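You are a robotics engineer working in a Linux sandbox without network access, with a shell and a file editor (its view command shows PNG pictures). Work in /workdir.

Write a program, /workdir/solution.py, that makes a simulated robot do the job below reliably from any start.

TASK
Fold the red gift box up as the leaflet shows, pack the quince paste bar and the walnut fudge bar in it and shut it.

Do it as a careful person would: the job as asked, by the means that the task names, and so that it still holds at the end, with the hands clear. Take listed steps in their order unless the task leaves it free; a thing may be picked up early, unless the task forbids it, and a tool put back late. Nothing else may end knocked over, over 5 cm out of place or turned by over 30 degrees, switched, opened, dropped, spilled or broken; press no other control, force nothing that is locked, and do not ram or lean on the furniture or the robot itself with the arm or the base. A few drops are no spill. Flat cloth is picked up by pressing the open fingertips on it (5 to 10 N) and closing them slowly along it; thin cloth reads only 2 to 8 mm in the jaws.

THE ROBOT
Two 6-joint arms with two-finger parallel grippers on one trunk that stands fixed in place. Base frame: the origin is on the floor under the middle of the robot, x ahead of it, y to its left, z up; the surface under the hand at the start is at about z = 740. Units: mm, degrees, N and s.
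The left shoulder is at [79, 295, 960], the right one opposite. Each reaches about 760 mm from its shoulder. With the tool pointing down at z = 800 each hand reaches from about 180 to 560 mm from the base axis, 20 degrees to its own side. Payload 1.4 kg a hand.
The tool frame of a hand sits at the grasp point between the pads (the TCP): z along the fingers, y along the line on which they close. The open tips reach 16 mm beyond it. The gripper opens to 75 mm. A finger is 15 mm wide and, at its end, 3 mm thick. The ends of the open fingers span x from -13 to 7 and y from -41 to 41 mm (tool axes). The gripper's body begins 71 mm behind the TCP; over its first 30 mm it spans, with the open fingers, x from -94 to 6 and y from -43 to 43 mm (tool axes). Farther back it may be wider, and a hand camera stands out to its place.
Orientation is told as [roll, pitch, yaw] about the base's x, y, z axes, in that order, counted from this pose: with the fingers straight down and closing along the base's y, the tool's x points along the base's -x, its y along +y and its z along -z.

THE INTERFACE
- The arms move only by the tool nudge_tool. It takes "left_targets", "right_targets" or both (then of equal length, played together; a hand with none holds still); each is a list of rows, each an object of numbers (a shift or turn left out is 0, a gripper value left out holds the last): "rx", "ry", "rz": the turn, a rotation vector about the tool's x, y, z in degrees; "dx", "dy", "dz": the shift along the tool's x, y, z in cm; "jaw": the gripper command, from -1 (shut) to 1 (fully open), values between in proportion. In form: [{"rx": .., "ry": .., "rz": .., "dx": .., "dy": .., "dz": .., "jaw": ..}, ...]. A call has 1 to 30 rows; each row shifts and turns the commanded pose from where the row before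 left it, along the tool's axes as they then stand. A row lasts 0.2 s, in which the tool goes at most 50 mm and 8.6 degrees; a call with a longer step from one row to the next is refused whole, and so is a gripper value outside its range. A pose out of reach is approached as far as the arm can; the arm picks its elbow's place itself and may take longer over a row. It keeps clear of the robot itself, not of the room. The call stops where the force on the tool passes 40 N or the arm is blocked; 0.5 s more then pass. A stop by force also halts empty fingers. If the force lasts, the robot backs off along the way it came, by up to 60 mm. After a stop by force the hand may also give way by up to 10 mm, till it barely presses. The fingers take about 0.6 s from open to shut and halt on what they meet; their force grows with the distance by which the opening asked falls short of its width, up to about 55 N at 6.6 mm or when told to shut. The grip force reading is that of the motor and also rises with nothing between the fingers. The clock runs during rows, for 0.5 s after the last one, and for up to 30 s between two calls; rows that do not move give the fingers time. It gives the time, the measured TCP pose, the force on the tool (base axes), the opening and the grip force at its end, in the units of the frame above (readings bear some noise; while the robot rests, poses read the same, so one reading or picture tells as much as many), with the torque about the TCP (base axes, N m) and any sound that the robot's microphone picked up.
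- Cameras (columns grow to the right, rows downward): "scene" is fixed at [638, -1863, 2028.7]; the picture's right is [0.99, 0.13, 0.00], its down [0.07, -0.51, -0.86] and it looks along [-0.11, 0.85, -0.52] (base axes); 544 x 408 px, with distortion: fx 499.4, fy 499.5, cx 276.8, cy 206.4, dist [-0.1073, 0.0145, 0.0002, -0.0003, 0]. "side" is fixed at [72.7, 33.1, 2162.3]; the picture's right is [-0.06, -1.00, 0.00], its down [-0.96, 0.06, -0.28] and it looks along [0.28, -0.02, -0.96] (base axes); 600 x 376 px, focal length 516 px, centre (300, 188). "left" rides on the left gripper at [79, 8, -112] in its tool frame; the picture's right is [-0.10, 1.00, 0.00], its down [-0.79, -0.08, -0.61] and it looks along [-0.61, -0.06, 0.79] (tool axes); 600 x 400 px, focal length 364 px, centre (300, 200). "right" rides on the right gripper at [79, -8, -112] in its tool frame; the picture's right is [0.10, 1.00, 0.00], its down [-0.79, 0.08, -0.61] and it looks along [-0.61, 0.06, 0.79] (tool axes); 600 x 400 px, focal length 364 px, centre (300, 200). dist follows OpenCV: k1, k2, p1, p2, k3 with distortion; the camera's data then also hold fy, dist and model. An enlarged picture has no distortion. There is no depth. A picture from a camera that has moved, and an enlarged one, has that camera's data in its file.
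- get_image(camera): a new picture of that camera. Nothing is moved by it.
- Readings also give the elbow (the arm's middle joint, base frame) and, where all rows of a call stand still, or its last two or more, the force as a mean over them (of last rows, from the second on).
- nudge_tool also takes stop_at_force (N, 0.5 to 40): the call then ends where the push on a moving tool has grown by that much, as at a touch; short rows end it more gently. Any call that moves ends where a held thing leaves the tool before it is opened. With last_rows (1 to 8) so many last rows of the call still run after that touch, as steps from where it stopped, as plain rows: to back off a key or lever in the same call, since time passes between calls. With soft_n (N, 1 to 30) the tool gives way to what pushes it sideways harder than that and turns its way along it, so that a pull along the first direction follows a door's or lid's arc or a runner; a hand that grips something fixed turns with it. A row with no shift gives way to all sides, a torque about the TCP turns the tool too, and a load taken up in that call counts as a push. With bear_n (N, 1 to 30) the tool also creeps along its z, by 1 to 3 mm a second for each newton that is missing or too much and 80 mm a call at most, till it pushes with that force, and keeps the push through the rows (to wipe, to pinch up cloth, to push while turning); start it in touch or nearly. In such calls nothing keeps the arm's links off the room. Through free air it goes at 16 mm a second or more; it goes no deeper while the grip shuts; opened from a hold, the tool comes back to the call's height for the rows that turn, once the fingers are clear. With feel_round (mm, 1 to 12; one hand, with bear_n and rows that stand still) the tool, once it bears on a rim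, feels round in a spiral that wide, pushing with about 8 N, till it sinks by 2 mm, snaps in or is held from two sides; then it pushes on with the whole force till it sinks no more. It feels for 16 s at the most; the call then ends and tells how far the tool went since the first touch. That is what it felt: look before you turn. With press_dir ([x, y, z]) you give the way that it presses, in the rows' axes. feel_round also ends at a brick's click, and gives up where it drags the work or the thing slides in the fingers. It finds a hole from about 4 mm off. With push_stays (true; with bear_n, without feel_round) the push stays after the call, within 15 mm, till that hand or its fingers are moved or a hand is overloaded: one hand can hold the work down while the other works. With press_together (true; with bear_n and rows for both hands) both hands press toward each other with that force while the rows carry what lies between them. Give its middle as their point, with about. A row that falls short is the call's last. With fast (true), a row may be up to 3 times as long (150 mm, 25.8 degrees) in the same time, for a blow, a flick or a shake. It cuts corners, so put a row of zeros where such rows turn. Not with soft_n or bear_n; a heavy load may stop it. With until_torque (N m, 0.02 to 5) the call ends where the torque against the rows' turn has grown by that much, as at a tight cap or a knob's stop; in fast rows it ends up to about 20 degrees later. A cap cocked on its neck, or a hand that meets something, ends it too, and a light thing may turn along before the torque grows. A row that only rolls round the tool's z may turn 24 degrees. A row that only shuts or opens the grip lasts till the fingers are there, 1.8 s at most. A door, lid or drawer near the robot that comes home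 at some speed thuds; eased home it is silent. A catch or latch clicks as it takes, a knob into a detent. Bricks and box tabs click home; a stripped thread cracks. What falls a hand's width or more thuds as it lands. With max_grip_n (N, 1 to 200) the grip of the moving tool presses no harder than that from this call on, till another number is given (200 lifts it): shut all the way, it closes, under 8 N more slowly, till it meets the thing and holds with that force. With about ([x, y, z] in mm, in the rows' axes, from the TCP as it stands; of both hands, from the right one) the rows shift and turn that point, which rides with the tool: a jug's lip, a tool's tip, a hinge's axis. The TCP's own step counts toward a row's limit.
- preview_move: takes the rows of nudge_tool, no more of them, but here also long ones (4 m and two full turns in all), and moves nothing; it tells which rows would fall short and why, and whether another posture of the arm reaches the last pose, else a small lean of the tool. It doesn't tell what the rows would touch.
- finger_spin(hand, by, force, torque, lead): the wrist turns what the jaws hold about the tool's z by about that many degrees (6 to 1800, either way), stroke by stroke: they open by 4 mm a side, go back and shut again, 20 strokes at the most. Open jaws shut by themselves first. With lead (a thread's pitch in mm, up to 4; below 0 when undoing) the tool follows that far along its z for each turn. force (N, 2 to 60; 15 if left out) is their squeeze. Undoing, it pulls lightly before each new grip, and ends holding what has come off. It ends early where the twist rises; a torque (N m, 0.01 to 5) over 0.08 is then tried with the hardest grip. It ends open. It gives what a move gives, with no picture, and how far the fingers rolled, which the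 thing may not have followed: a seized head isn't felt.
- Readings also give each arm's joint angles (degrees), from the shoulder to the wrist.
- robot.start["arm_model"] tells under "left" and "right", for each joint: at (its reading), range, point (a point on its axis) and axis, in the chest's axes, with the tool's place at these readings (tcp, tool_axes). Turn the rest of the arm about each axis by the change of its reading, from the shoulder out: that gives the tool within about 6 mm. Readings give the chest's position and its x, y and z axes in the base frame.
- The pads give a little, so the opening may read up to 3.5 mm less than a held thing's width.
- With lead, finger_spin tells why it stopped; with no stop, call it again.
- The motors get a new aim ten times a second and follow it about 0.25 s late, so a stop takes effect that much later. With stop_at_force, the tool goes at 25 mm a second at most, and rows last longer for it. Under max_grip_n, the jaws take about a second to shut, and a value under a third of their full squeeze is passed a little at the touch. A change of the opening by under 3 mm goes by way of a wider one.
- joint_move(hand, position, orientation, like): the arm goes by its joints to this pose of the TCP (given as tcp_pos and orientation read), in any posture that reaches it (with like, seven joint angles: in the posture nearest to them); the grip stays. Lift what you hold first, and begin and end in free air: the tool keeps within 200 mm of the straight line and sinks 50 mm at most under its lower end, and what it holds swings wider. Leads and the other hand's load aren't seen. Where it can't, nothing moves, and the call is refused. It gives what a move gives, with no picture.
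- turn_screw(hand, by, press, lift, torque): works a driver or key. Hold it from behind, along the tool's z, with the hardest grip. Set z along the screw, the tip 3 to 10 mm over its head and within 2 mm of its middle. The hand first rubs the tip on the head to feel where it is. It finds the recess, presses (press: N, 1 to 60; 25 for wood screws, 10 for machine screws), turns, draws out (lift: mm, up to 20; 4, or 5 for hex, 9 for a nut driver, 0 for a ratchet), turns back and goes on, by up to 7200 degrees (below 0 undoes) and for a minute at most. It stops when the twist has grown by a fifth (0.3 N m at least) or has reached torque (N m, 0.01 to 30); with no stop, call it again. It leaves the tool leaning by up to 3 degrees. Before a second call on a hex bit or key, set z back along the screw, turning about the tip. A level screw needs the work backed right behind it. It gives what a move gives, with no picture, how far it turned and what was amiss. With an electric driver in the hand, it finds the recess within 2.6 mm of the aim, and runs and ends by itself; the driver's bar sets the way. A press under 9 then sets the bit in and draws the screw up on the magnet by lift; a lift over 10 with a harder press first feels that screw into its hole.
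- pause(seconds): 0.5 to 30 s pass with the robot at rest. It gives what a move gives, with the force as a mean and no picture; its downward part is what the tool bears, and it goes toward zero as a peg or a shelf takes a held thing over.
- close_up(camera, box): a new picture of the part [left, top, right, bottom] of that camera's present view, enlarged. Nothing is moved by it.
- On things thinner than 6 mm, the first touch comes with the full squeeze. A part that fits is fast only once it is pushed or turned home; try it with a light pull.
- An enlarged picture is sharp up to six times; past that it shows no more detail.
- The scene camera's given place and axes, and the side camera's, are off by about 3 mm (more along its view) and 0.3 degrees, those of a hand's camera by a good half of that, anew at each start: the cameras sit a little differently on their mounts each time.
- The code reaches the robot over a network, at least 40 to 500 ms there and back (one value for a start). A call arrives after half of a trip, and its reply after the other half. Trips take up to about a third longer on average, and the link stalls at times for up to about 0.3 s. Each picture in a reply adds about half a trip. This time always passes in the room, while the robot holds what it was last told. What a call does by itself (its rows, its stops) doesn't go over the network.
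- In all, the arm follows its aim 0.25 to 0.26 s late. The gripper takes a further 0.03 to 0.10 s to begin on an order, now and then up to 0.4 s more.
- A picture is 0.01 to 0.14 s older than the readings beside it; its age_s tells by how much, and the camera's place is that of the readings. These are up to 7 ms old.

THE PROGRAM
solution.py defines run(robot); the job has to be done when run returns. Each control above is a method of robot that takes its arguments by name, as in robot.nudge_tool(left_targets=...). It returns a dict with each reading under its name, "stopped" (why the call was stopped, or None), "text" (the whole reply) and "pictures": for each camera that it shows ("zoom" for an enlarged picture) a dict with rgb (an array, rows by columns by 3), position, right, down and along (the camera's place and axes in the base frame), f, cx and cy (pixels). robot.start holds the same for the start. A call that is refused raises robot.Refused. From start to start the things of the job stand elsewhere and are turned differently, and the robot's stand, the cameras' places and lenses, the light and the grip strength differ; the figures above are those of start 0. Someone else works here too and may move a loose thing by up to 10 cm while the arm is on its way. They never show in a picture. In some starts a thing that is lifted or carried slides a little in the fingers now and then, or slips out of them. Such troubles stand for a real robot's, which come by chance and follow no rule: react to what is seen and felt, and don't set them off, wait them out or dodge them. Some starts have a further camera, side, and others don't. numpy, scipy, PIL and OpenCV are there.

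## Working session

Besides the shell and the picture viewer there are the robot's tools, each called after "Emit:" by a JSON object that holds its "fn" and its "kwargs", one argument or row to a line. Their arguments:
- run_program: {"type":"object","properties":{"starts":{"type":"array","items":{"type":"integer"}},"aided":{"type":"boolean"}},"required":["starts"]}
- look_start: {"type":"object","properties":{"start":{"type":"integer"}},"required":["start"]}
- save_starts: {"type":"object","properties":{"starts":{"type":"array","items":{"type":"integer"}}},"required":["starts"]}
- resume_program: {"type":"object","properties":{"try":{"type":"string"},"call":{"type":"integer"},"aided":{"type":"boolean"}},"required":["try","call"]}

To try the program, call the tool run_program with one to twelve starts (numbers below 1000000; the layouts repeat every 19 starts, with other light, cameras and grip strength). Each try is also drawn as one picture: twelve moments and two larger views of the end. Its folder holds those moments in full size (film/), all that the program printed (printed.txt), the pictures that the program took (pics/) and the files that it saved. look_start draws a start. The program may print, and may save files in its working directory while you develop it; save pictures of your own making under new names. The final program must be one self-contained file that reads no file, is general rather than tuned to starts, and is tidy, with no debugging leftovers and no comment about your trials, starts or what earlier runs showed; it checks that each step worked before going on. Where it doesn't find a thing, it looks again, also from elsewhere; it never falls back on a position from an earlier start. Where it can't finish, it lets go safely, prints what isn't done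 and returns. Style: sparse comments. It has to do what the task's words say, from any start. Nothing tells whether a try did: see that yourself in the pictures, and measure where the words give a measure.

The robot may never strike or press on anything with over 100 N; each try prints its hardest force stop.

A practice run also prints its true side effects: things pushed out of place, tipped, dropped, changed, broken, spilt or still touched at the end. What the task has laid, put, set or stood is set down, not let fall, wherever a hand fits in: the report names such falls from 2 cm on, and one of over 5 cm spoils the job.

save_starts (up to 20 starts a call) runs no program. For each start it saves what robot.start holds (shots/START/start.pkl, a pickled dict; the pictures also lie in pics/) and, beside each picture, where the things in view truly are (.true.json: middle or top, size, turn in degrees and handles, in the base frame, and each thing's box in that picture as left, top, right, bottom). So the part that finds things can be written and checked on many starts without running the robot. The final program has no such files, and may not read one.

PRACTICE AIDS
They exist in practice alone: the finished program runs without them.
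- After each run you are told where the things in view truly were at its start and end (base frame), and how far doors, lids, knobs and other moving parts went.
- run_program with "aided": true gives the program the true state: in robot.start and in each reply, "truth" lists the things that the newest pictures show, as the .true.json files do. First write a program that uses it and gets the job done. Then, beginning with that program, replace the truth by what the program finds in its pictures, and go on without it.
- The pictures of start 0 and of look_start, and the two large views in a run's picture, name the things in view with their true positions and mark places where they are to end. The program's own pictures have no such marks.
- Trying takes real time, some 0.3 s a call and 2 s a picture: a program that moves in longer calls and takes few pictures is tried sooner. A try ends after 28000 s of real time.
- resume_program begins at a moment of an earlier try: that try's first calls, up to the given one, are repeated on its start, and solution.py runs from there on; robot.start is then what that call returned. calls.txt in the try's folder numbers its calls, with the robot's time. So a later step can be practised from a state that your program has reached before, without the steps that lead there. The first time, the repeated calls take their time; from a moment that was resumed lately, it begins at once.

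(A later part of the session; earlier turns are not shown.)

Emit:
{"fn": "resume_program", "kwargs": {
  "try": "094_start59",
  "call": 330,
  "aided": true
}}

```text
start 59: the program ran to its end; ended at 833 s after 37 calls; force stops 0; side effects: none; picture: runs/097_start59/film.png
truly, at the start (base frame, mm): red gift box middle [497.0, 45.0, 741.0], turned -157.0 degrees; quince paste bar middle [515.0, 239.0, 749.0], turned -14.0 degrees; red gift box inside top [499.0, 41.0, 743.0], turned -157.0 degrees; walnut fudge bar middle [487.0, -376.0, 749.0], turned 42.0 degrees; red gift box right inner wall middle [320.0, -30.0, 741.0], turned to 0.0 degrees (shut 90.0, open 0.0); red gift box right wall top middle [353.0, -16.0, 741.0], turned to 0.0 degrees (shut 90.0, open 0.0); red gift box right back ear middle [430.0, -76.0, 741.0], turned to 0.0 degrees (shut 90.0, open 0.0); red gift box right outer wall middle [386.0, -2.0, 741.0], turned to -0.0 degrees (shut 90.0, open 0.0); red gift box right lid wing middle [471.0, -153.0, 741.0], turned to 0.0 degrees (shut 90.0, open 0.0); red gift box right front ear middle [364.0, 81.0, 741.0], turned to -0.0 degrees (shut 90.0, open 0.0); red gift box back wall middle [531.0, -35.0, 741.0], turned to -0.0 degrees (shut 90.0, open 0.0); red gift box lid middle [564.0, -114.0, 741.0], turned to -0.0 degrees (shut 90.0, open 0.0); red gift box tuck flap middle [595.0, -188.0, 741.0], turned to -0.0 degrees (shut 90.0, open 0.0); red gift box front wall middle [464.0, 124.0, 741.0], turned to 0.0 degrees (shut 90.0, open 0.0); red gift box left back ear middle [631.0, 8.0, 741.0], turned to 0.0 degrees (shut 90.0, open 0.0); red gift box left lid wing middle [657.0, -74.0, 741.0], turned to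 0.0 degrees (shut 90.0, open 0.0)
truly, at the end (base frame, mm): red gift box middle [431.0, -3.0, 741.0], turned -89.0 degrees; quince paste bar middle [439.0, -10.0, 752.0], turned -86.0 degrees; red gift box inside top [435.0, -3.0, 743.0], turned -89.0 degrees; walnut fudge bar middle [435.0, 0.0, 771.0], turned 90.0 degrees; red gift box right wall top middle [433.0, -89.0, 807.0], turned to 82.6 degrees (shut 90.0, open 0.0); red gift box left wall top middle [429.0, 82.0, 807.0], turned to 80.4 degrees (shut 90.0, open 0.0); red gift box right front ear middle [401.0, -89.0, 774.0], turned to 89.5 degrees (shut 90.0, open 0.0); red gift box left outer wall middle [429.0, 85.0, 774.0], turned to 89.6 degrees (shut 90.0, open 0.0); red gift box right outer wall middle [433.0, -92.0, 774.0], turned to 89.6 degrees (shut 90.0, open 0.0); red gift box left front ear middle [397.0, 81.0, 774.0], turned to 89.5 degrees (shut 90.0, open 0.0); red gift box left inner wall middle [429.0, 78.0, 776.0], turned to 98.9 degrees (shut 90.0, open 0.0); red gift box left lid wing middle [431.0, 74.0, 780.0], turned to 89.1 degrees (shut 90.0, open 0.0); red gift box right inner wall middle [433.0, -85.0, 775.0], turned to 96.7 degrees (shut 90.0, open 0.0); red gift box right lid wing middle [435.0, -80.0, 780.0], turned to 89.5 degrees (shut 90.0, open 0.0); red gift box lid middle [432.0, -3.0, 804.0], turned to 91.5 degrees (shut 90.0, open 0.0); red gift box front wall middle [375.0, -5.0, 774.0], turned to 85.8 degrees (shut 90.0, open 0.0)
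truly, parts that move: red gift box right inner wall turns from 90 (shut) to 0 (open) degrees: 0 at the start, 0 to 96.7 on the way, 96.7 at the end; red gift box right wall top turns from 90 (shut) to 0 (open) degrees: 0 at the start, 0 to 82.7 on the way, 82.6 at the end; red gift box right back ear turns from 90 (shut) to 0 (open) degrees: 0 at the start, 0 to 89.5 on the way, 89.5 at the end; red gift box right outer wall turns from 90 (shut) to 0 (open) degrees: -0 at the start, -0 to 89.6 on the way, 89.6 at the end; red gift box right lid wing turns from 90 (shut) to 0 (open) degrees: 0 at the start, 0 to 89.6 on the way, 89.5 at the end; red gift box right front ear turns from 90 (shut) to 0 (open) degrees: -0 at the start, -0 to 89.5 on the way, 89.5 at the end; red gift box back wall turns from 90 (shut) to 0 (open) degrees: -0 at the start, -0 to 91.2 on the way, 91 at the end; red gift box lid turns from 90 (shut) to 0 (open) degrees: -0 at the start, -0 to 91.5 on the way, 91.5 at the end
.7 | topR=83 wingR=90 fearR=90 back=91 lid=91 tuck=88 front=86 wingL=89 fearL=90 outerL=90 topL=80 innerL=99 box 430,0,741 -89 0
held l 339 tip (-9 -19 61) err (2 7 6) F (-7 0 17) w74.7 | topR=83 wingR=90 fearR=90 back=91 lid=91 tuck=88 front=86 wingL=89 fearL=90 outerL=90 topL=80 innerL=99 box 430,-1,741 -89 0
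off l 340 tip (-11 -17 134) err (3 5 3) F (0 -1 -4) w74.7 | topR=83 wingR=90 fearR=90 back=91 lid=91 tuck=88 front=86 wingL=89 fearL=90 outerL=90 topL=80 innerL=99 box 430,-1,741 -89 0
see 343 sh 0.87/649 at 426 -1 -88 d -4 -0 0.8 back=92 lid=90(-1) tuck=88(+0)
close l 346 tip (-16 -28 61) err (8 3 6) F (-9 -1 19) w74.9 | topR=83 wingR=90 fearR=90 back=91 lid=91 tuck=88 front=86 wingL=89 fearL=90 outerL=90 topL=80 innerL=99 box 430,-1,741 -89 0
held l 347 tip (-15 -28 61) err (7 3 6) F (-9 0 17) w74.9 | topR=83 wingR=90 fearR=90 back=91 lid=91 tuck=88 front=86 wingL=89 fearL=90 outerL=90 topL=80 innerL=99 box 431,-1,741 -89 0
off l 348 tip (-14 -26 134) err (6 0 3) F (1 0 -2) w75.1 | topR=83 wingR=90 fearR=90 back=91 lid=91 tuck=88 front=86 wingL=89 fearL=90 outerL=90 topL=80 innerL=99 box 431,-1,741 -89 0
see 351 sh 0.89/688 at 426 -2 -88 d -5 -1 0.8 back=92 lid=90(-1) tuck=92
close l 354 tip (-15 -30 61) err (8 4 7) F (-8 -1 20) w75.1 | innerR=97 topR=83 wingR=90 fearR=90 lid=92 tuck=88 front=86 wingL=89 fearL=90 outerL=90 topL=80 innerL=99 box 431,-1,741 -89 0
held l 355 tip (-16 -30 61) err (7 4 6) F (-7 -1 18) w74.9 | innerR=97 topR=83 wingR=90 fearR=90 lid=92 tuck=88 front=86 wingL=89 fearL=90 outerL=90 topL=80 innerL=99 box 431,-2,741 -89 0
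off l 356 tip (-15 -29 135) err (6 2 2) F (-1 0 -3) w74.6 | innerR=97 topR=83 wingR=90 fearR=90 lid=91 tuck=88 front=86 wingL=89 fearL=90 outerL=90 topL=80 innerL=99 box 431,-2,741 -89 0
see 359 sh 0.88/694 at 427 -2 -88 d -4 -0 0.9 back=92 lid=90(-1) tuck=92
close l 362 tip (-16 -29 61) err (7 4 6) F (-8 -1 20) w74.6 | topR=83 wingR=90 fearR=90 back=91 lid=92 tuck=88 front=86 wingL=89 fearL=90 outerL=90 topL=80 innerL=99 box 431,-3,741 -89 0
held l 363 tip (-15 -29 61) err (6 4 6) F (-7 0 18) w74.9 | topR=83 wingR=90 fearR=90 back=91 lid=92 tuck=88 front=86 wingL=89 fearL=90 outerL=90 topL=80 innerL=99 box 431,-3,741 -89 0
off l 364 tip (-14 -27 136) err (5 2 1) F (-1 -1 -3) w74.8 | innerR=97 topR=83 wingR=90 fearR=90 lid=92 tuck=88 front=86 wingL=89 fearL=90 outerL=90 topL=80 innerL=99 box 431,-3,741 -89 0
see 367 sh 0.85/672 at 428 -4 -88 d -3 -1 0.9 back=92 lid=92(+0) tuck=91
real time 153.5 calls 367
```

```bash
cd /workdir; cat mk.sh; wc -l dev/{log,kin,boxm,vis,arm,plan,job,job2,job3,exp,e30}.py; cat dryall.sh
```

```text
# mk.sh eN START [RUN MARK]
python3 - "$@" <<'P'
import sys,glob,base64,zlib,pickle
a=sys.argv[1:]; st=''
if len(a)>2:
    f=glob.glob(f'runs/{int(a[2]):03d}_start{a[1]}/mark_{a[3]}.pkl')[0]; b=open(f,'rb').read(); st=base64.b64encode(zlib.compress(b)).decode(); print('resume',f.split('/')[1],'call',pickle.loads(b)['n'])
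open('solution.py','w').write(f'STATE={st!r}\n'+''.join(open(f'dev/{n}.py').read() for n in ('log','kin','boxm','vis','arm','plan','job','job2','job3','exp',a[0])))
P
python3 dev/dry.py $(($2 % 19)) 2>&1 | uniq | tail -${TAIL:-30}
   13 dev/log.py
   83 dev/kin.py
   83 dev/boxm.py
  305 dev/vis.py
  405 dev/arm.py
   45 dev/plan.py
  471 dev/job.py
  170 dev/job2.py
  250 dev/job3.py
  121 dev/exp.py
    2 dev/e30.py
 1948 total
export OMP_NUM_THREADS=1 OPENBLAS_NUM_THREADS=1
echo ${@:-$(seq 0 18)} | tr ' ' '\n' | xargs -P2 -I{} sh -c 'echo "s{} $(python3 dev/dry.py {} 2>&1 | uniq | tail -4 | cut -c1-170)"'
```

```bash
cd /workdir; cat dev/log.py dev/kin.py dev/boxm.py dev/exp.py dev/e30.py
```

```text
import pickle as _pk, time as _time
class Logged:
    """dev only: records every call and reply"""
    def __init__(s, robot):
        s._r=robot; s.start=robot.start; s.Refused=robot.Refused; s.log=[('start',{},robot.start)]; s.t0=_time.time(); s.n=0; s.hook=lambda r:0
    def __getattr__(s,name):
        f=getattr(s._r,name)
        def g(**k):
            s.n+=1
            r=f(**k); s.log.append((name,k,{a:b for a,b in r.items() if a!='pictures'})); s.hook(r); return r
        return g
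    def save(s):
        _pk.dump(s.log,open('log.pkl','wb')); print('real time',round(_time.time()-s.t0,1),'calls',s.n)
import re
from contextlib import contextmanager, suppress
from copy import copy
from functools import cached_property, partial
from itertools import chain, product

import numpy as np
import cv2
from scipy.ndimage import map_coordinates
from scipy.optimize import least_squares
from scipy.spatial.transform import Rotation

DOWN = np.diag([-1.0, 1.0, -1.0])
REAL = [0, 1, 3, 4, 5, 6]


def vec(*a):
    return np.array(a, float)


def unit(v):
    v = np.asarray(v, float)
    return v / np.linalg.norm(v)


def expm(w):
    return cv2.Rodrigues(np.asarray(w, float))[0]


def logm(R):
    return Rotation.from_matrix(R).as_rotvec()


def turn(axis, deg):
    return expm(unit(axis) * np.radians(deg))


def from_rpy(rpy):
    return Rotation.from_euler('xyz', rpy, degrees=True).as_matrix() @ DOWN


def to_rpy(R):
    return Rotation.from_matrix(R @ DOWN).as_euler('xyz', degrees=True)


class Chain:
    """Kinematics of one arm in the base frame; joint angles in radians."""

    def __init__(self, model, chest):
        self.q0 = np.radians(np.array(model['at'])[REAL])
        self.lo, self.hi = np.radians(np.array(model['range'])[REAL]).T
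        self.points = np.array(model['point'])[REAL] + chest
        self.axes = [unit(a) for a in np.array(model['axis'])[REAL]]
        self.tcp = np.array(model['tcp']) + chest
        self.tool = Rotation.from_matrix(np.array(model['tool_axes']).T).as_matrix()

    def fk(self, q):
        R, t = np.eye(3), np.zeros(3)
        axes, points = [], []
        for a, c, d in zip(self.axes, self.points, q - self.q0):
            axes.append(R @ a)
            points.append(R @ c + t)
            E = expm(a * d)
            R, t = R @ E, t + R @ (c - E @ c)
        p = R @ self.tcp + t
        axes, points = np.array(axes), np.array(points)
        J = np.hstack([np.cross(axes, p - points), axes]).T
        return p, R @ self.tool, J, points

    def ik(self, p, R, q, clip=True):
        q = np.array(q, float)
        w = vec(1, 1, 1, 200, 200, 200)
        for _ in range(40):
            p1, R1, J, _ = self.fk(q)
            e = np.r_[p - p1, logm(R @ R1.T)] * w
            if np.linalg.norm(e) < 0.01:
                break
            J = J * w[:, None]
            dq = np.linalg.solve(J.T @ J + 25 * np.eye(6), J.T @ e)
            q += dq * min(1, 0.5 / np.abs(dq).max())
            if clip:
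                q = np.clip(q, self.lo, self.hi)
        return q, np.linalg.norm(e)


# The blank, in its own frame: u to the right, v towards the lid, w up from the table.
TABLE = 740.0
CARD = 2.6


def mirrored(half):
    return half + [(-u, v) for u, v in half[::-1]]


def blank_panels():
    """name: (parent, point on the crease, direction of the crease, outline)"""
    ear = [(84.9, 57.2), (131.6, 57.4), (135.3, 61.2), (135.3, 101.5), (110.3, 115.5), (84.9, 117.3)]
    wing = [(76.6, 122.5), (87.6, 124), (99.3, 129.5), (111, 138.8), (122.6, 151.8), (133.6, 167.1),
            (133.6, 198.1), (76.6, 217.9)]
    panels = {
        'base': (None, (0, 0), (1, 0), mirrored([(88.3, -54.1), (88.3, 54.1)])),
        'front': ('base', (0, -54.1), (-1, 0), mirrored(
            [(4, -109), (9.3, -112.8), (11, -119.2), (86, -119.2), (86, -54.1)])),
        'back': ('base', (0, 54.1), (1, 0), mirrored([(86, 54.1), (86, 120)])),
        'lid': ('back', (0, 118.8), (1, 0), mirrored([(77.8, 118.8), (77.8, 225.1)])),
        'tuck': ('lid', (0, 223.9), (1, 0), mirrored(
            [(72.8, 223.9), (72.8, 261), (71.1, 269.6), (66.2, 276.9), (58.9, 281.8), (50.3, 283.5)])),
    }
    for s, n in ((1, 'R'), (-1, 'L')):
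        for name, parent, at, outline in (
                ('fear', 'front', 84.9, [(u, -v) for u, v in ear[::-1]]),
                ('bear', 'back', 84.9, ear),
                ('wing', 'lid', 76.6, wing),
                ('outer', 'base', 88.3, [(88.3, -54.3), (99, -55.5), (154.6, -55.5), (154.6, 55.5), (99, 55.5), (88.3, 54.3)]),
                ('top', 'outer' + n, 153.4, [(153.4, -51.5), (160, -51.5), (160, 51.5), (153.4, 51.5)]),
                ('inner', 'top' + n, 160.0, [(160, -51.5), (223.7, -48.3), (223.7, 48.3), (160, 51.5)])):
            panels[name + n] = (parent, (s * at, 0), (0, -s), [(s * u, v) for u, v in outline[::s]])
    return panels


PANELS = blank_panels()
CREASES = list(PANELS)[1:]


def panel_poses(folds):
    """Turn and shift of each panel from the flat blank, for fold angles in degrees."""
    poses = {}
    for name, (parent, at, axis, _) in PANELS.items():
        R, t = poses[parent] if parent else (np.eye(3), np.zeros(3))
        angle = folds.get(name, 0)
        if angle:
            c, E = vec(*at, CARD / 2), turn((*axis, 0), angle)
            R, t = R @ E, t + R @ (c - E @ c)
        poses[name] = R, t
    return poses


def blank_chart():
    """The number of the panel at each square millimetre of the flat blank."""
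    chart = np.full((600, 600), -1)
    for i, panel in enumerate(PANELS.values()):
        chart[cv2.fillPoly(np.zeros(chart.shape, np.uint8), [np.int32(np.round(panel[3])) + 300], 1) > 0] = i
    return chart


def panel_at(points):
    u, v = np.moveaxis(np.clip(points[..., :2] + 300.5, 0, 599).astype(int), -1, 0)
    return CHART[v, u]


def rim_samples(step=4.0):
    """Points round each panel at half the card's thickness: the point, the outward normal, the panel, whether it is a cut."""
    names, rows = list(PANELS), []
    for i, (name, (parent, _, _, outline)) in enumerate(PANELS.items()):
        for a, b in zip(outline, outline[1:] + outline[:1]):
            a, b = vec(*a, CARD / 2), vec(*b, CARD / 2)
            count, out = int(round(np.linalg.norm(b - a) / step)), np.cross(unit(b - a), (0, 0, 1))
            for p in (a + (b - a) * (k + 0.5) / count for k in range(count)):
                j = panel_at(p + 2 * out)
                rows.append((p, out, i, j < 0 or (names[j] != parent and PANELS[names[j]][0] != name)))
    return map(np.array, zip(*rows))


CHART = blank_chart()
RIM, RIM_OUT, RIM_PANEL, RIM_CUT = rim_samples()
CORNERS = [np.array([(u, v, w) for u, v in panel[3] for w in (0, CARD)]) for panel in PANELS.values()]


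np.set_printoptions(precision=1,suppress=True,linewidth=170)
SHORT={'front wall':'front','back wall':'back','lid':'lid','tuck flap':'tuck'}
for _s,_n in (('left','L'),('right','R')):
    for _a,_b in (('front ear','fear'),('back ear','bear'),('lid wing','wing'),('outer wall','outer'),('wall top','top'),('inner wall','inner')): SHORT[_s+' '+_a]=_b+_n
def truth(r):
    out={}
    for t in r.get('truth',[]):
        if t['name']=='red gift box': out['box']=(t['centre'],t['yaw'],t['tilt'])
        elif 'now' in t: out[SHORT[t['name'][13:]]]=t['now']
        elif 'bar' in t['name']: out[t['name']]=(t['centre'],t['yaw'])
    return out
def run(robot):
    robot=Logged(robot)
    try: go(robot)
    except Failed as e: print('== NOT DONE',e)
    finally:
        robot.save(); _pk.dump(SEEN,open('seen.pkl','wb'))
DRY=False; SEEN=[]
def dbg(a,q,m): b=a.balls(q); return f' miss {m:.0f} q {np.degrees(q).round()} low {(b[:,2]-b[:,3]).min()-TABLE:.0f}'
def lean_note(a,step,lean): print('== lean',a.name,lean,step.at.round())
def _freeze(v):
    if isinstance(v,Box): return ('Box',type(v).__name__,v.state)
    if isinstance(v,dict): return {k:_freeze(x) for k,x in v.items()}
    return v
def _thaw(v):
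    if isinstance(v,tuple) and v and isinstance(v[0],str) and v[0]=='Box': return globals()[v[1]](**v[2])
    if isinstance(v,dict): return {k:_thaw(x) for k,x in v.items()}
    return v
class X(Job):
    """experiment helper"""
    def __init__(s,robot):
        s.robot=robot; s.T={}; s.live=set(); s.fresh=set()
        if STATE:
            import base64,zlib
            d=_pk.loads(zlib.decompress(base64.b64decode(STATE))); now=robot.start
            for c in d['start']['pictures'].values(): c['rgb']=np.zeros((8,8,3),'u1')
            robot.start=d['start']; Job.__init__(s,robot); s.T=d['T']; robot.n=d['n']; s.__dict__.update(_thaw(d['extra']))
            for a in s.rig.arms:
                a.rest_at(d[a.name]['aim']); a.adrift=False; a.__dict__.update(d[a.name])
            s.upd(now)
            if s.box is None: s.box=s.real
        else: Job.__init__(s,robot); s.upd(robot.start)
        s.L,s.R=s.arms; globals()['JOB']=s; robot.hook=s.upd
    def mark(s,name):
        extra=_freeze({k:v for k,v in s.__dict__.items() if k not in('robot','rig','arms','L','R','T','live','views')})
        st={k:v for k,v in s.robot.start.items() if k not in('truth','pictures','text')}
        st['pictures']={c:{k:v for k,v in p.items() if k!='rgb'} for c,p in s.robot.start['pictures'].items()}
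        d=dict(start=st,T=s.T,n=s.robot.n,extra=extra,**{a.name:{k:getattr(a,k) for k in('cal','side','jaw','aim','sent','q','want','trim','push','tip','width')} for a in s.rig.arms})
        _pk.dump(d,open(f'mark_{name}.pkl','wb')); print('MARK',name,s.robot.n,'t',s.rig.last.get('time_s'),'real',round(_time.time()-s.robot.t0))
    def stages(s):
        L=Job.stages(s)
        return [t for t in L if t[0] not in s.past]
    def prepare(s):
        if STATE:
            if not s.pinned and s.box['outerR']>80: s.see(LID)
            return
        if not DRY:
            Job.prepare(s); print('cal',s.box.state,s.T.get('box'),[a.cal.round(1).tolist() for a in s.rig.arms]); print({n:(b.t,round(b['yaw']),round(b['shade'],2),s.T.get(n)) for n,b in s.bars.items()}); return
        s.box=s.real
        for n in BARS: s.bars[n]=Box(*s.T[n][0][:2],s.T[n][1]) if n in s.T else None
        s.rig.swing({a: Step(vec(330, 300 * a.sign, 914), DOWN) for a in s.arms})
        for a in s.arms:
            for *w,d in SURVEY:
                try: s.rig.swing({a:survey_step(a,s.box.at(0,20),w,d)})
                except Failed as e: print('== survey',a.name,w,e)
            s.rig.swing({a:a.parked()})
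        n=len(list(s.sweep()))
        if n<10: print('== sweep',n)
        s.set_places()
    def achieve(s,task,done,act,creases):
        s.mark(task.replace('the ','').replace(' ','_')); Job.achieve(s,task,done,act,creases); s.past=s.past+[task]
    past=[]; inside=0
    def seen(s,fit,names):
        b=fit.box; T=s.T; d=''
        if 'box' in T: d='d %.0f %.0f %.1f'%(b['x']-T['box'][0][0],b['y']-T['box'][0][1],wrapped(b['yaw']-T['box'][1]))
        print('see',s.robot.n,'sh %.2f/%d'%(fit.share,fit.close),'at %.0f %.0f %.0f'%(b['x'],b['y'],b['yaw']),d,' '.join(f"{n}={b[n]:.0f}"+(f"({b[n]-T[n]:+.0f})" if n in s.fresh else '') for n in names))
    def eyes(s,az):
        s.fresh=set(); V=Job.eyes(s,az); s.keep('box',V,s.names); return V
    def glanced(s,fit,box,score):
        s.keep('glance',fit.views,()); print('glance',s.robot.n,'%.0f'%remaining(box,s.box),'gain %.0f of %.0f'%(score-fit.score(s.box,False),score))
    def glance(s,*arms):
        if not DRY: Job.glance(s,*arms)
    def is_packed(s,level):
        if DRY: return s.bars[BARS[level]] is not None and s.bars[BARS[level]]['front']>60
        return Job.is_packed(s,level)
    def upd(s,r):
        t=truth(r); s.T.update(t)
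        if t: s.prev=s.live; s.live=set(t); s.fresh=getattr(s,'fresh',set())|s.live
    def note(s,tag,*arms):
        for a in arms: s.st(a,tag)
    def keep(s,kind,views,names):
        if not DRY: SEEN.append(dict(kind=kind,n=s.robot.n,names=names,box=s.box.state if s.box else None,bars=_freeze(s.bars),T=dict(s.T),fresh=set(s.fresh),pinned=s.pinned,
            hands={a.name:(*a.pose(),a.width,a.q) for a in s.arms},cal={a.name:a.cal for a in s.arms},views=[dict(rgb=v.rgb,f=v.f,c=v.c,p=v.p,R=v.R,arm=v.arm.name,q=v.q,side=v.side) for v in views]))
    def see(s,names):
        s.names=names
        if DRY: s.eyes(120)
        else: Job.see(s,names)
    def see_bar(s,arm,name):
        if DRY: return 0
        look=s.rig.look
        def spy(a): v=look(a); s.keep('bar',[v],name); return v
        s.rig.look=spy
        try: d=Job.see_bar(s,arm,name)
        finally: del s.rig.look
        b=s.bars[name]; print('bar',s.robot.n,name[:6],'moved %.0f at %.0f %.0f %.0f'%(d,b['x'],b['y'],b['yaw']),s.T.get(name)); return d
    @property
    def real(s):
        c,y,_=s.T['box']; return Box(c[0],c[1],y,**{k:v for k,v in s.T.items() if k in PANELS})
    def mv(s,a,steps,speed=120,tag=None,**k):
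        s.rig.move({a:steps},speed,**k)
        if tag is not None: s.st(a,tag)
    def st(s,a,tag=''):
        b=s.real if 'box' in s.T else s.box; tip=b.local(a.point()); g=a.step(); w=np.degrees(logm(g.R@a.pose()[1].T))@b.R
        snd=[l for l in s.rig.last.get('text','').split('\n') if 'heard' in l]
        i=lambda v:'(%d %d %d)'%tuple(np.round(v))
        print(tag,a.name[0],s.robot.n,'tip',i(tip),'err',i(b.local(g.at)-tip),'F',i(a.force@b.R),'w%.1f'%a.width,'|',s.state(),*snd)
    def state(s):
        if 'box' not in s.T: return ''
        return ' '.join(f'{k}={v:.{int(abs(v)<3)}f}' for k,v in s.T.items() if k in PANELS and abs(v)>0.45 and k in s.live)+' box %d,%d,%d %d %d'%(*s.T['box'][0],*s.T['box'][1:])
def go(robot):
    X(robot).work()
```

```bash
cd /workdir; cat dev/vis.py
```

```text
class Box:
    """Where a thing lies on the table and, for the box, how far each crease is folded."""

    def __init__(self, x, y, yaw, **folds):
        self.state = dict(x=x, y=y, yaw=yaw, **folds)
        self.R, self.t = turn((0, 0, 1), yaw), vec(x, y, TABLE)

    def __getitem__(self, name):
        return self.state.get(name, 0.0)

    def but(self, **changes):
        return Box(**{**self.state, **changes})

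    def at(self, u, v, w=0.0):
        return self.R @ vec(u, v, w) + self.t

    def local(self, p):
        return (p - self.t) @ self.R

    @cached_property
    def panels(self):
        return {name: (self.R @ R, self.R @ t + self.t) for name, (R, t) in panel_poses(self.state).items()}

    @cached_property
    def stacked(self):
        return tuple(map(np.array, zip(*self.panels.values())))

    def on_rim(self, points, which=slice(None)):
        """Takes points beside the rim's samples from the flat blank into the base frame."""
        R, t = (a[RIM_PANEL[which]] for a in self.stacked)
        return np.einsum('nij,nj->ni', R, points) + t


class View:
    """A picture without distortion and its camera's pose."""

    def __init__(self, picture):
        self.f, self.c = picture['f'], vec(picture['cx'], picture['cy'])
        self.rgb = picture['rgb']
        if 'dist' in picture:
            K = np.array([[self.f, 0, self.c[0] - 0.5], [0, picture['fy'], self.c[1] - 0.5], [0, 0, 1]])
            self.rgb = cv2.undistort(self.rgb, K, np.array(picture['dist'], float))
        self.p = vec(*picture['position'])
        self.R = Rotation.from_matrix(np.c_[picture['right'], picture['down'], picture['along']]).as_matrix()
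        self.smooth = cv2.GaussianBlur(self.rgb.astype(np.float32), (0, 0), 0.8)
        r, g, b = np.moveaxis(self.smooth, 2, 0)
        self.excess = r - np.maximum(g, b)
        self.red = self.excess / (r + 15)
        self.kraft = cv2.morphologyEx((g - b) / (r + 20), cv2.MORPH_TOPHAT, np.ones((7, 7)))
        self.slope = np.gradient(np.log(r + 15))[::-1]
        self.cover([])

    def cover(self, solids):
        """Marks where these convex solids hide the table."""
        solids = [solid for solid in solids if ((solid - self.p) @ self.R[:, 2]).min() > 15]
        self.hidden = cv2.dilate(self.outline(solids), np.ones((9, 9)))
        self.evidence = np.where(self.red > 0.42, 1, self.hidden - np.float32(1)).astype(np.float32)

    @cached_property
    def wrapper(self):
        """How deep an orange or brown each pixel is, beside the table's colour; 0 if it is neither."""
        r, g, b = np.moveaxis(self.smooth / (np.median(self.smooth[(self.hidden == 0) & (self.red < 0.42)], axis=0) + 1), 2, 0)
        depth = (r - b) / (r + 0.1)
        return depth * ((depth > 0.2) & (g - b > 0.27 * (r - b)) & (g > 0.38 * r) & (self.hidden == 0))

    def project(self, X, shift=None):
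        p, R = self.p, self.R
        if shift is not None:
            p, R = p + shift[:3], expm(np.radians(shift[3:])) @ R
        d = (X - p) @ R
        return self.f * d[..., :2] / np.maximum(d[..., 2:], 5.0) + self.c

    def sample(self, image, x, outside=np.nan):
        return map_coordinates(image, [x[..., 1] - 0.5, x[..., 0] - 0.5], order=1, cval=outside)

    def outline(self, solids, shift=None):
        mask = np.zeros(self.red.shape, np.uint8)
        for solid in solids:
            corners = np.int32(np.clip(self.project(solid, shift) - 0.5, -2e4, 2e4) * 8)
            cv2.fillConvexPoly(mask, cv2.convexHull(corners), 1, shift=3)
        return mask

    def silhouette(self, box, shift=None):
        return self.outline([corners @ R.T + t for corners, R, t in zip(CORNERS, *box.stacked)], shift)

    def rims(self, box, shift):
        """The rim's samples in sight: their numbers, pixels and outward normals, and whether a cut shows its brown core there."""
        P, (R, t) = box.on_rim(RIM), box.stacked
        eye = (self.p - t)[:, None] @ R
        ray = (P - t[:, None]) @ R - eye
        s = (CARD / 2 - eye[..., 2]) / (ray[..., 2] + 1e-9)
        behind = (panel_at(eye + s[..., None] * ray) == np.arange(len(R))[:, None]) & (s > 0) & (s < 0.99)
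        x = self.project(P, shift)
        i = np.flatnonzero(~behind.any(0) & (self.sample(self.hidden, x, 1) == 0))
        out, ahead = (box.on_rim(RIM[i] + d, i) for d in (RIM_OUT[i], np.cross(RIM_OUT[i], (0, 0, 1))))
        n = (self.project(ahead, shift) - x[i])[:, ::-1] * (-1, 1)
        n *= (np.sign(((self.project(out, shift) - x[i]) * n).sum(1)) / (np.linalg.norm(n, axis=1) + 1e-9))[:, None]
        facing = ((out - P[i]) * (self.p - P[i])).sum(1) / np.linalg.norm(self.p - P[i], axis=1)
        return i, x[i], n, RIM_CUT[i] & (facing > 0.4)

    def agreement(self, box, shift, edges):
        """How well the box covers the red, and, if asked, how well its rims lie on edges; in square pixels."""
        score = float((self.evidence * self.silhouette(box, shift)).sum())
        if edges:
            _, x, n, core = self.rims(box, shift)
            line = x + vec(-2, 0, 2)[:, None, None] * n
            step = np.abs(sum(self.sample(slope, line, 0) * across for slope, across in zip(self.slope, n.T))).max(0)
            ridge = self.sample(self.kraft, line[:, core], 0).max(0)
            score += 10 * (np.minimum(step / 0.06, 1) - 0.4).sum() + 25 * (np.minimum(ridge / 0.09, 1) - 0.5).sum()
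        return score

    def matches(self, box, shift, reach):
        """Pairs rim points with the nearest brown ridge or, on the outline, the nearest end of the red.

        Returns their numbers, points, normals and partners, and how many were sought."""
        i, x, n, core = self.rims(box, shift)
        up = self.project(box.on_rim(RIM[i] + vec(0, 0, CARD / 2), i), shift) - x
        face = np.sign((up * n).sum(1))[:, None]
        mask = self.silhouette(box, shift)
        border = np.all([self.sample(mask, x + face * up + d * n, 1) == 0 for d in (2.5, 5)], 0)
        core &= reach < 10
        steps = np.arange(-reach - 4, reach + 4.01, 0.5)
        line = x[:, None] + steps[:, None] * n[:, None]
        red, kraft, hidden = (self.sample(image, line, outside) for image, outside in ((self.red, np.nan), (self.kraft, 0), (self.hidden, 1)))
        ends = (red[:, 7:-8] > 0.42) & (red[:, 8:-7] <= 0.42) & (red[:, 15:] < 0.33) & (hidden[:, 15:] == 0)
        ridges = (kraft[:, 7:-8] > 0.05) & (kraft[:, 7:-8] >= kraft[:, 6:-9]) & (kraft[:, 7:-8] > kraft[:, 8:-7])
        core &= ridges.any(1) | ~border
        hits = np.where(core[:, None], ridges, ends & border[:, None])
        j = np.flatnonzero(hits.any(1))
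        k = np.where(hits[j], np.abs(steps[7:-8]), 1e9).argmin(1) + 7
        window = steps[k, None] + np.arange(-2, 3.1, 0.5)
        fall = np.maximum(-np.diff(self.sample(self.excess, x[j, None] + window[..., None] * n[j, None], 0)), 1e-6) ** 2
        offset = np.where(core[j], steps[k], (fall * (window[:, 1:] - 0.25)).sum(1) / fall.sum(1))
        P = RIM[i] + face * ~core[:, None] * vec(0, 0, CARD / 2)
        return i[j], P[j], n[j], x[j] + offset[:, None] * n[j], (core | border).sum()


def climb(score, thing, step, finest, turning):
    """Slides and turns a thing, in ever finer steps, to where it scores best."""
    best = score(thing)
    while step > finest:
        tries = [thing.but(**{name: thing[name] + s * step * k}) for name, k in (('x', 1), ('y', 1), ('yaw', turning)) for s in (1, -1)]
        scores = [score(other) for other in tries]
        if max(scores) > best:
            best, thing = max(scores), tries[np.argmax(scores)]
        else:
            step /= 2
    return thing, best


class Fit:
    """The box as some views show it, and the small shifts of their cameras."""

    def __init__(self, views, box):
        self.views, self.box, self.shifts = views, box, np.zeros((len(views), 6))
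        self.close, self.share = 0, 0.0

    def score(self, box, edges=True):
        return sum(view.agreement(box, shift, edges) for view, shift in zip(self.views, self.shifts))

    def scan(self, name, angles):
        """Takes the crease's best angle; it has to be clearly better to be far from the present one."""
        now = self.box[name]
        self.box = max((self.box.but(**{name: angle}) for angle in [now, *angles]),
                       key=lambda box: self.score(box) - min(120, 6 * abs(box[name] - now)))

    def refine(self, free, slack, reaches):
        """Fits the `free` values (name: spread) and each camera's pose (spread `slack`) to the edges."""
        start, names = self.box, list(free)
        spread = np.r_[list(free.values()), np.repeat(np.array(slack * len(self.views), float), 3)]
        x = np.r_[np.zeros(len(names)), self.shifts.ravel()] / spread

        def unpack(x):
            x = x * spread
            return start.but(**{n: start[n] + d for n, d in zip(names, x)}), x[len(names):].reshape(-1, 6)

        def errors(x):
            box, shifts = unpack(x)
            return np.concatenate([((view.project(box.on_rim(P, i), shift) - to) * n).sum(1)
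                                   for view, shift, (i, P, n, to, _) in zip(self.views, shifts, found)])
        for reach in reaches:
            found = [view.matches(self.box, shift, reach) for view, shift in zip(self.views, self.shifts)]
            for _ in range(3):
                e = errors(x)
                J = np.array([errors(x + d) - e for d in np.eye(len(x)) * 1e-4]).T * 1e4
                w = 0.3 / (max(reach / 5, 0.7) ** 2 + e ** 2)
                x = x - np.linalg.solve(J.T @ (J * w[:, None]) + np.eye(len(x)), J.T @ (w * e) + x)
            self.box, self.shifts = unpack(x)
        self.close = (np.abs(errors(x)) < 1.5).sum()
        self.share = self.close / max(sum(match[-1] for match in found), 60)


SIDE_STATES = (0, 0, 0), (43, 5, 5), (51, 54, 59), (90, 52, 63), (90, 80, 100)


def follow_box(views, box, names):
    """Finds the box near its expected state; the named creases may have any angle."""
    starts = [box]
    for n in 'LR':
        if 'inner' + n in names:
            starts = [box.but(**dict(zip(('outer' + n, 'top' + n, 'inner' + n), state))) for state in SIDE_STATES]
    fits = [Fit(views, start) for start in starts]
    place = {'x': 20, 'y': 20, 'yaw': 10}
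    for fit in fits:
        fit.box = climb(lambda box: fit.score(box, False), fit.box, 24, 2, 0.5)[0]
        fit.refine(place, (1.5, 0.3), (8, 5))
    fit = max(fits, key=lambda fit: fit.score(fit.box))
    for offset in 0, 2:
        for name in names:
            if 'inner' not in name:
                fit.scan(name, np.arange(-20, 125, 4) + offset)
        fit.refine({**place, **{name: 6 if name in names else 1.5 for name in CREASES}}, (1.5, 0.3), (8, 5, 3))
        if fit.share > 0.8:
            break
    if fit.box['lid'] > 70:
        # The edges of a shut lid are drawn to those of the walls.
        fit.scan('lid', range(70, 97, 2))
    return fit


def hunt_box(views, box):
    """The box's rough place when it is far from where it was."""
    fit = Fit(views, box)
    starts = [box.but(x=box['x'] + dx, y=box['y'] + dy, yaw=box['yaw'] + by)
              for dx, dy, by in product((-100, 0, 100), (-130, 0, 130), (-45, 0, 45))]
    return max((climb(lambda box: fit.score(box, False), start, 32, 5, 0.5) for start in starts), key=lambda result: result[1])[0]


def table_grid(around, span, step, height):
    x, y = np.meshgrid(*[np.arange(-span, span + 1, step)] * 2)
    return np.dstack([around[0] + x, around[1] + y, np.full_like(x, TABLE + height)])


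def search_blank(views):
    """The flat blank's rough place, by template, and the share of it that shows red."""
    grid = table_grid((600, 0), 680, 4.0, CARD)
    seen = [view.sample(view.evidence, view.project(grid), 0) for view in views]
    score = np.float32(np.max(seen, 0) + 0.3 * np.minimum(np.min(seen, 0), 0) * (np.max(seen, 0) <= 0))
    best = 0.0, None
    for yaw in range(-180, 180, 5):
        shape = np.zeros((161, 161), np.float32)
        for panel in PANELS.values():
            outline = np.array(panel[3]) @ turn((0, 0, 1), yaw)[:2, :2].T
            cv2.fillPoly(shape, [np.int32(np.round(outline / 4 + 80))], 1)
        kernel = 2 * shape - cv2.dilate(shape, np.ones((9, 9)))
        _, top, _, (i, j) = cv2.minMaxLoc(cv2.filter2D(score, -1, kernel, borderType=cv2.BORDER_CONSTANT))
        top /= np.abs(kernel).sum()
        if top > best[0]:
            best = top, Box(*grid[j, i, :2], yaw)
    return best[1], best[0]


BAR = np.array(list(product((-45, 45), (-26, 26), (0, 19))), float)


def match_bars(views, around, span, height):
    """How well a wrapper round a label fits each spot at that height; the spots, the scores and the yaws."""
    grid = table_grid(around, span + 60, 3.0, height)
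    seen = np.mean([view.sample(cv2.blur(np.float32(2.0 * (view.wrapper > 0) - 1 + view.hidden), (3, 3)), view.project(grid), 0) for view in views], 0)
    scores = []
    for yaw in range(0, 180, 12):
        u, v, _ = np.abs(np.moveaxis(table_grid((0, 0), 75, 3.0, 0) @ turn(UP, yaw), 2, 0))
        label, top, near, far = ((u < a) & (v < b) for a, b in ((25, 14), (44, 25), (52, 33), (64, 45)))
        parts = (top & ((u > 32) | (v > 20)), 0.5), (label, -0.2), (far & ~near, -0.3)
        kernel = np.float32(sum(part * weight / part.sum() for part, weight in parts))
        scores.append(cv2.filter2D(np.float32(seen), -1, kernel, borderType=cv2.BORDER_CONSTANT))
    return grid, np.max(scores, 0), 12 * np.argmax(scores, 0)


def fit_bar(view, bar):
    """Slides and turns a bar till it covers the wrapper near it best. Returns it and how well they overlap."""
    def overlap(bar):
        mask = view.outline([BAR @ bar.R.T + bar.t]) > view.hidden
        return (mask & region).sum() / ((mask | region).sum() + 1)
    for margin in 1.3, 1.12:
        part = view.outline([BAR * (margin, margin, 1) @ bar.R.T + bar.t]) * view.wrapper
        # A bright wrapper tints its own shadow.
        part = cv2.morphologyEx(np.uint8(part > 0.55 * (part ** 2).sum() / (part.sum() + 1)), cv2.MORPH_OPEN, np.ones((2, 2)))
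        if not part.any():
            return bar, 0.0
        region = cv2.fillConvexPoly(part, cv2.convexHull(cv2.findNonZero(part)), 1) > view.hidden
        bar, score = climb(overlap, bar, 4, 0.4, 1.0)
    return bar, score


def search_bars(view, around, span):
    """The bars on the table within `span` of a point, the clearest first, each with its wrapper's shade."""
    grid, scores, yaws = match_bars([view], around, span, 19)
    found = []
    while scores.max() > 0.55 and len(found) < 4:
        _, _, _, (i, j) = cv2.minMaxLoc(scores)
        bar, overlap = fit_bar(view, Box(*grid[j, i, :2], yaws[j, i]))
        if overlap > 0.8:
            face, label = (view.outline([BAR[1::2] * (k, k, 1) @ bar.R.T + bar.t]) > 0 for k in (1, 0.5))
            found.append(bar.but(shade=np.median(view.smooth[face & (view.wrapper > 0), 0]) / np.percentile(view.smooth[label, 0], 75)))
        cv2.circle(scores, (i, j), 25, 0, -1)
    return found


def count_bars(views, box):
    """The number of bars in the box, by the height at which both views agree on the top one."""
    scores = [match_bars(views, box.t, 0, CARD + 19 * n)[1].max() for n in (1, 2)]
    return int(np.argmax([0.4] + scores))
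```

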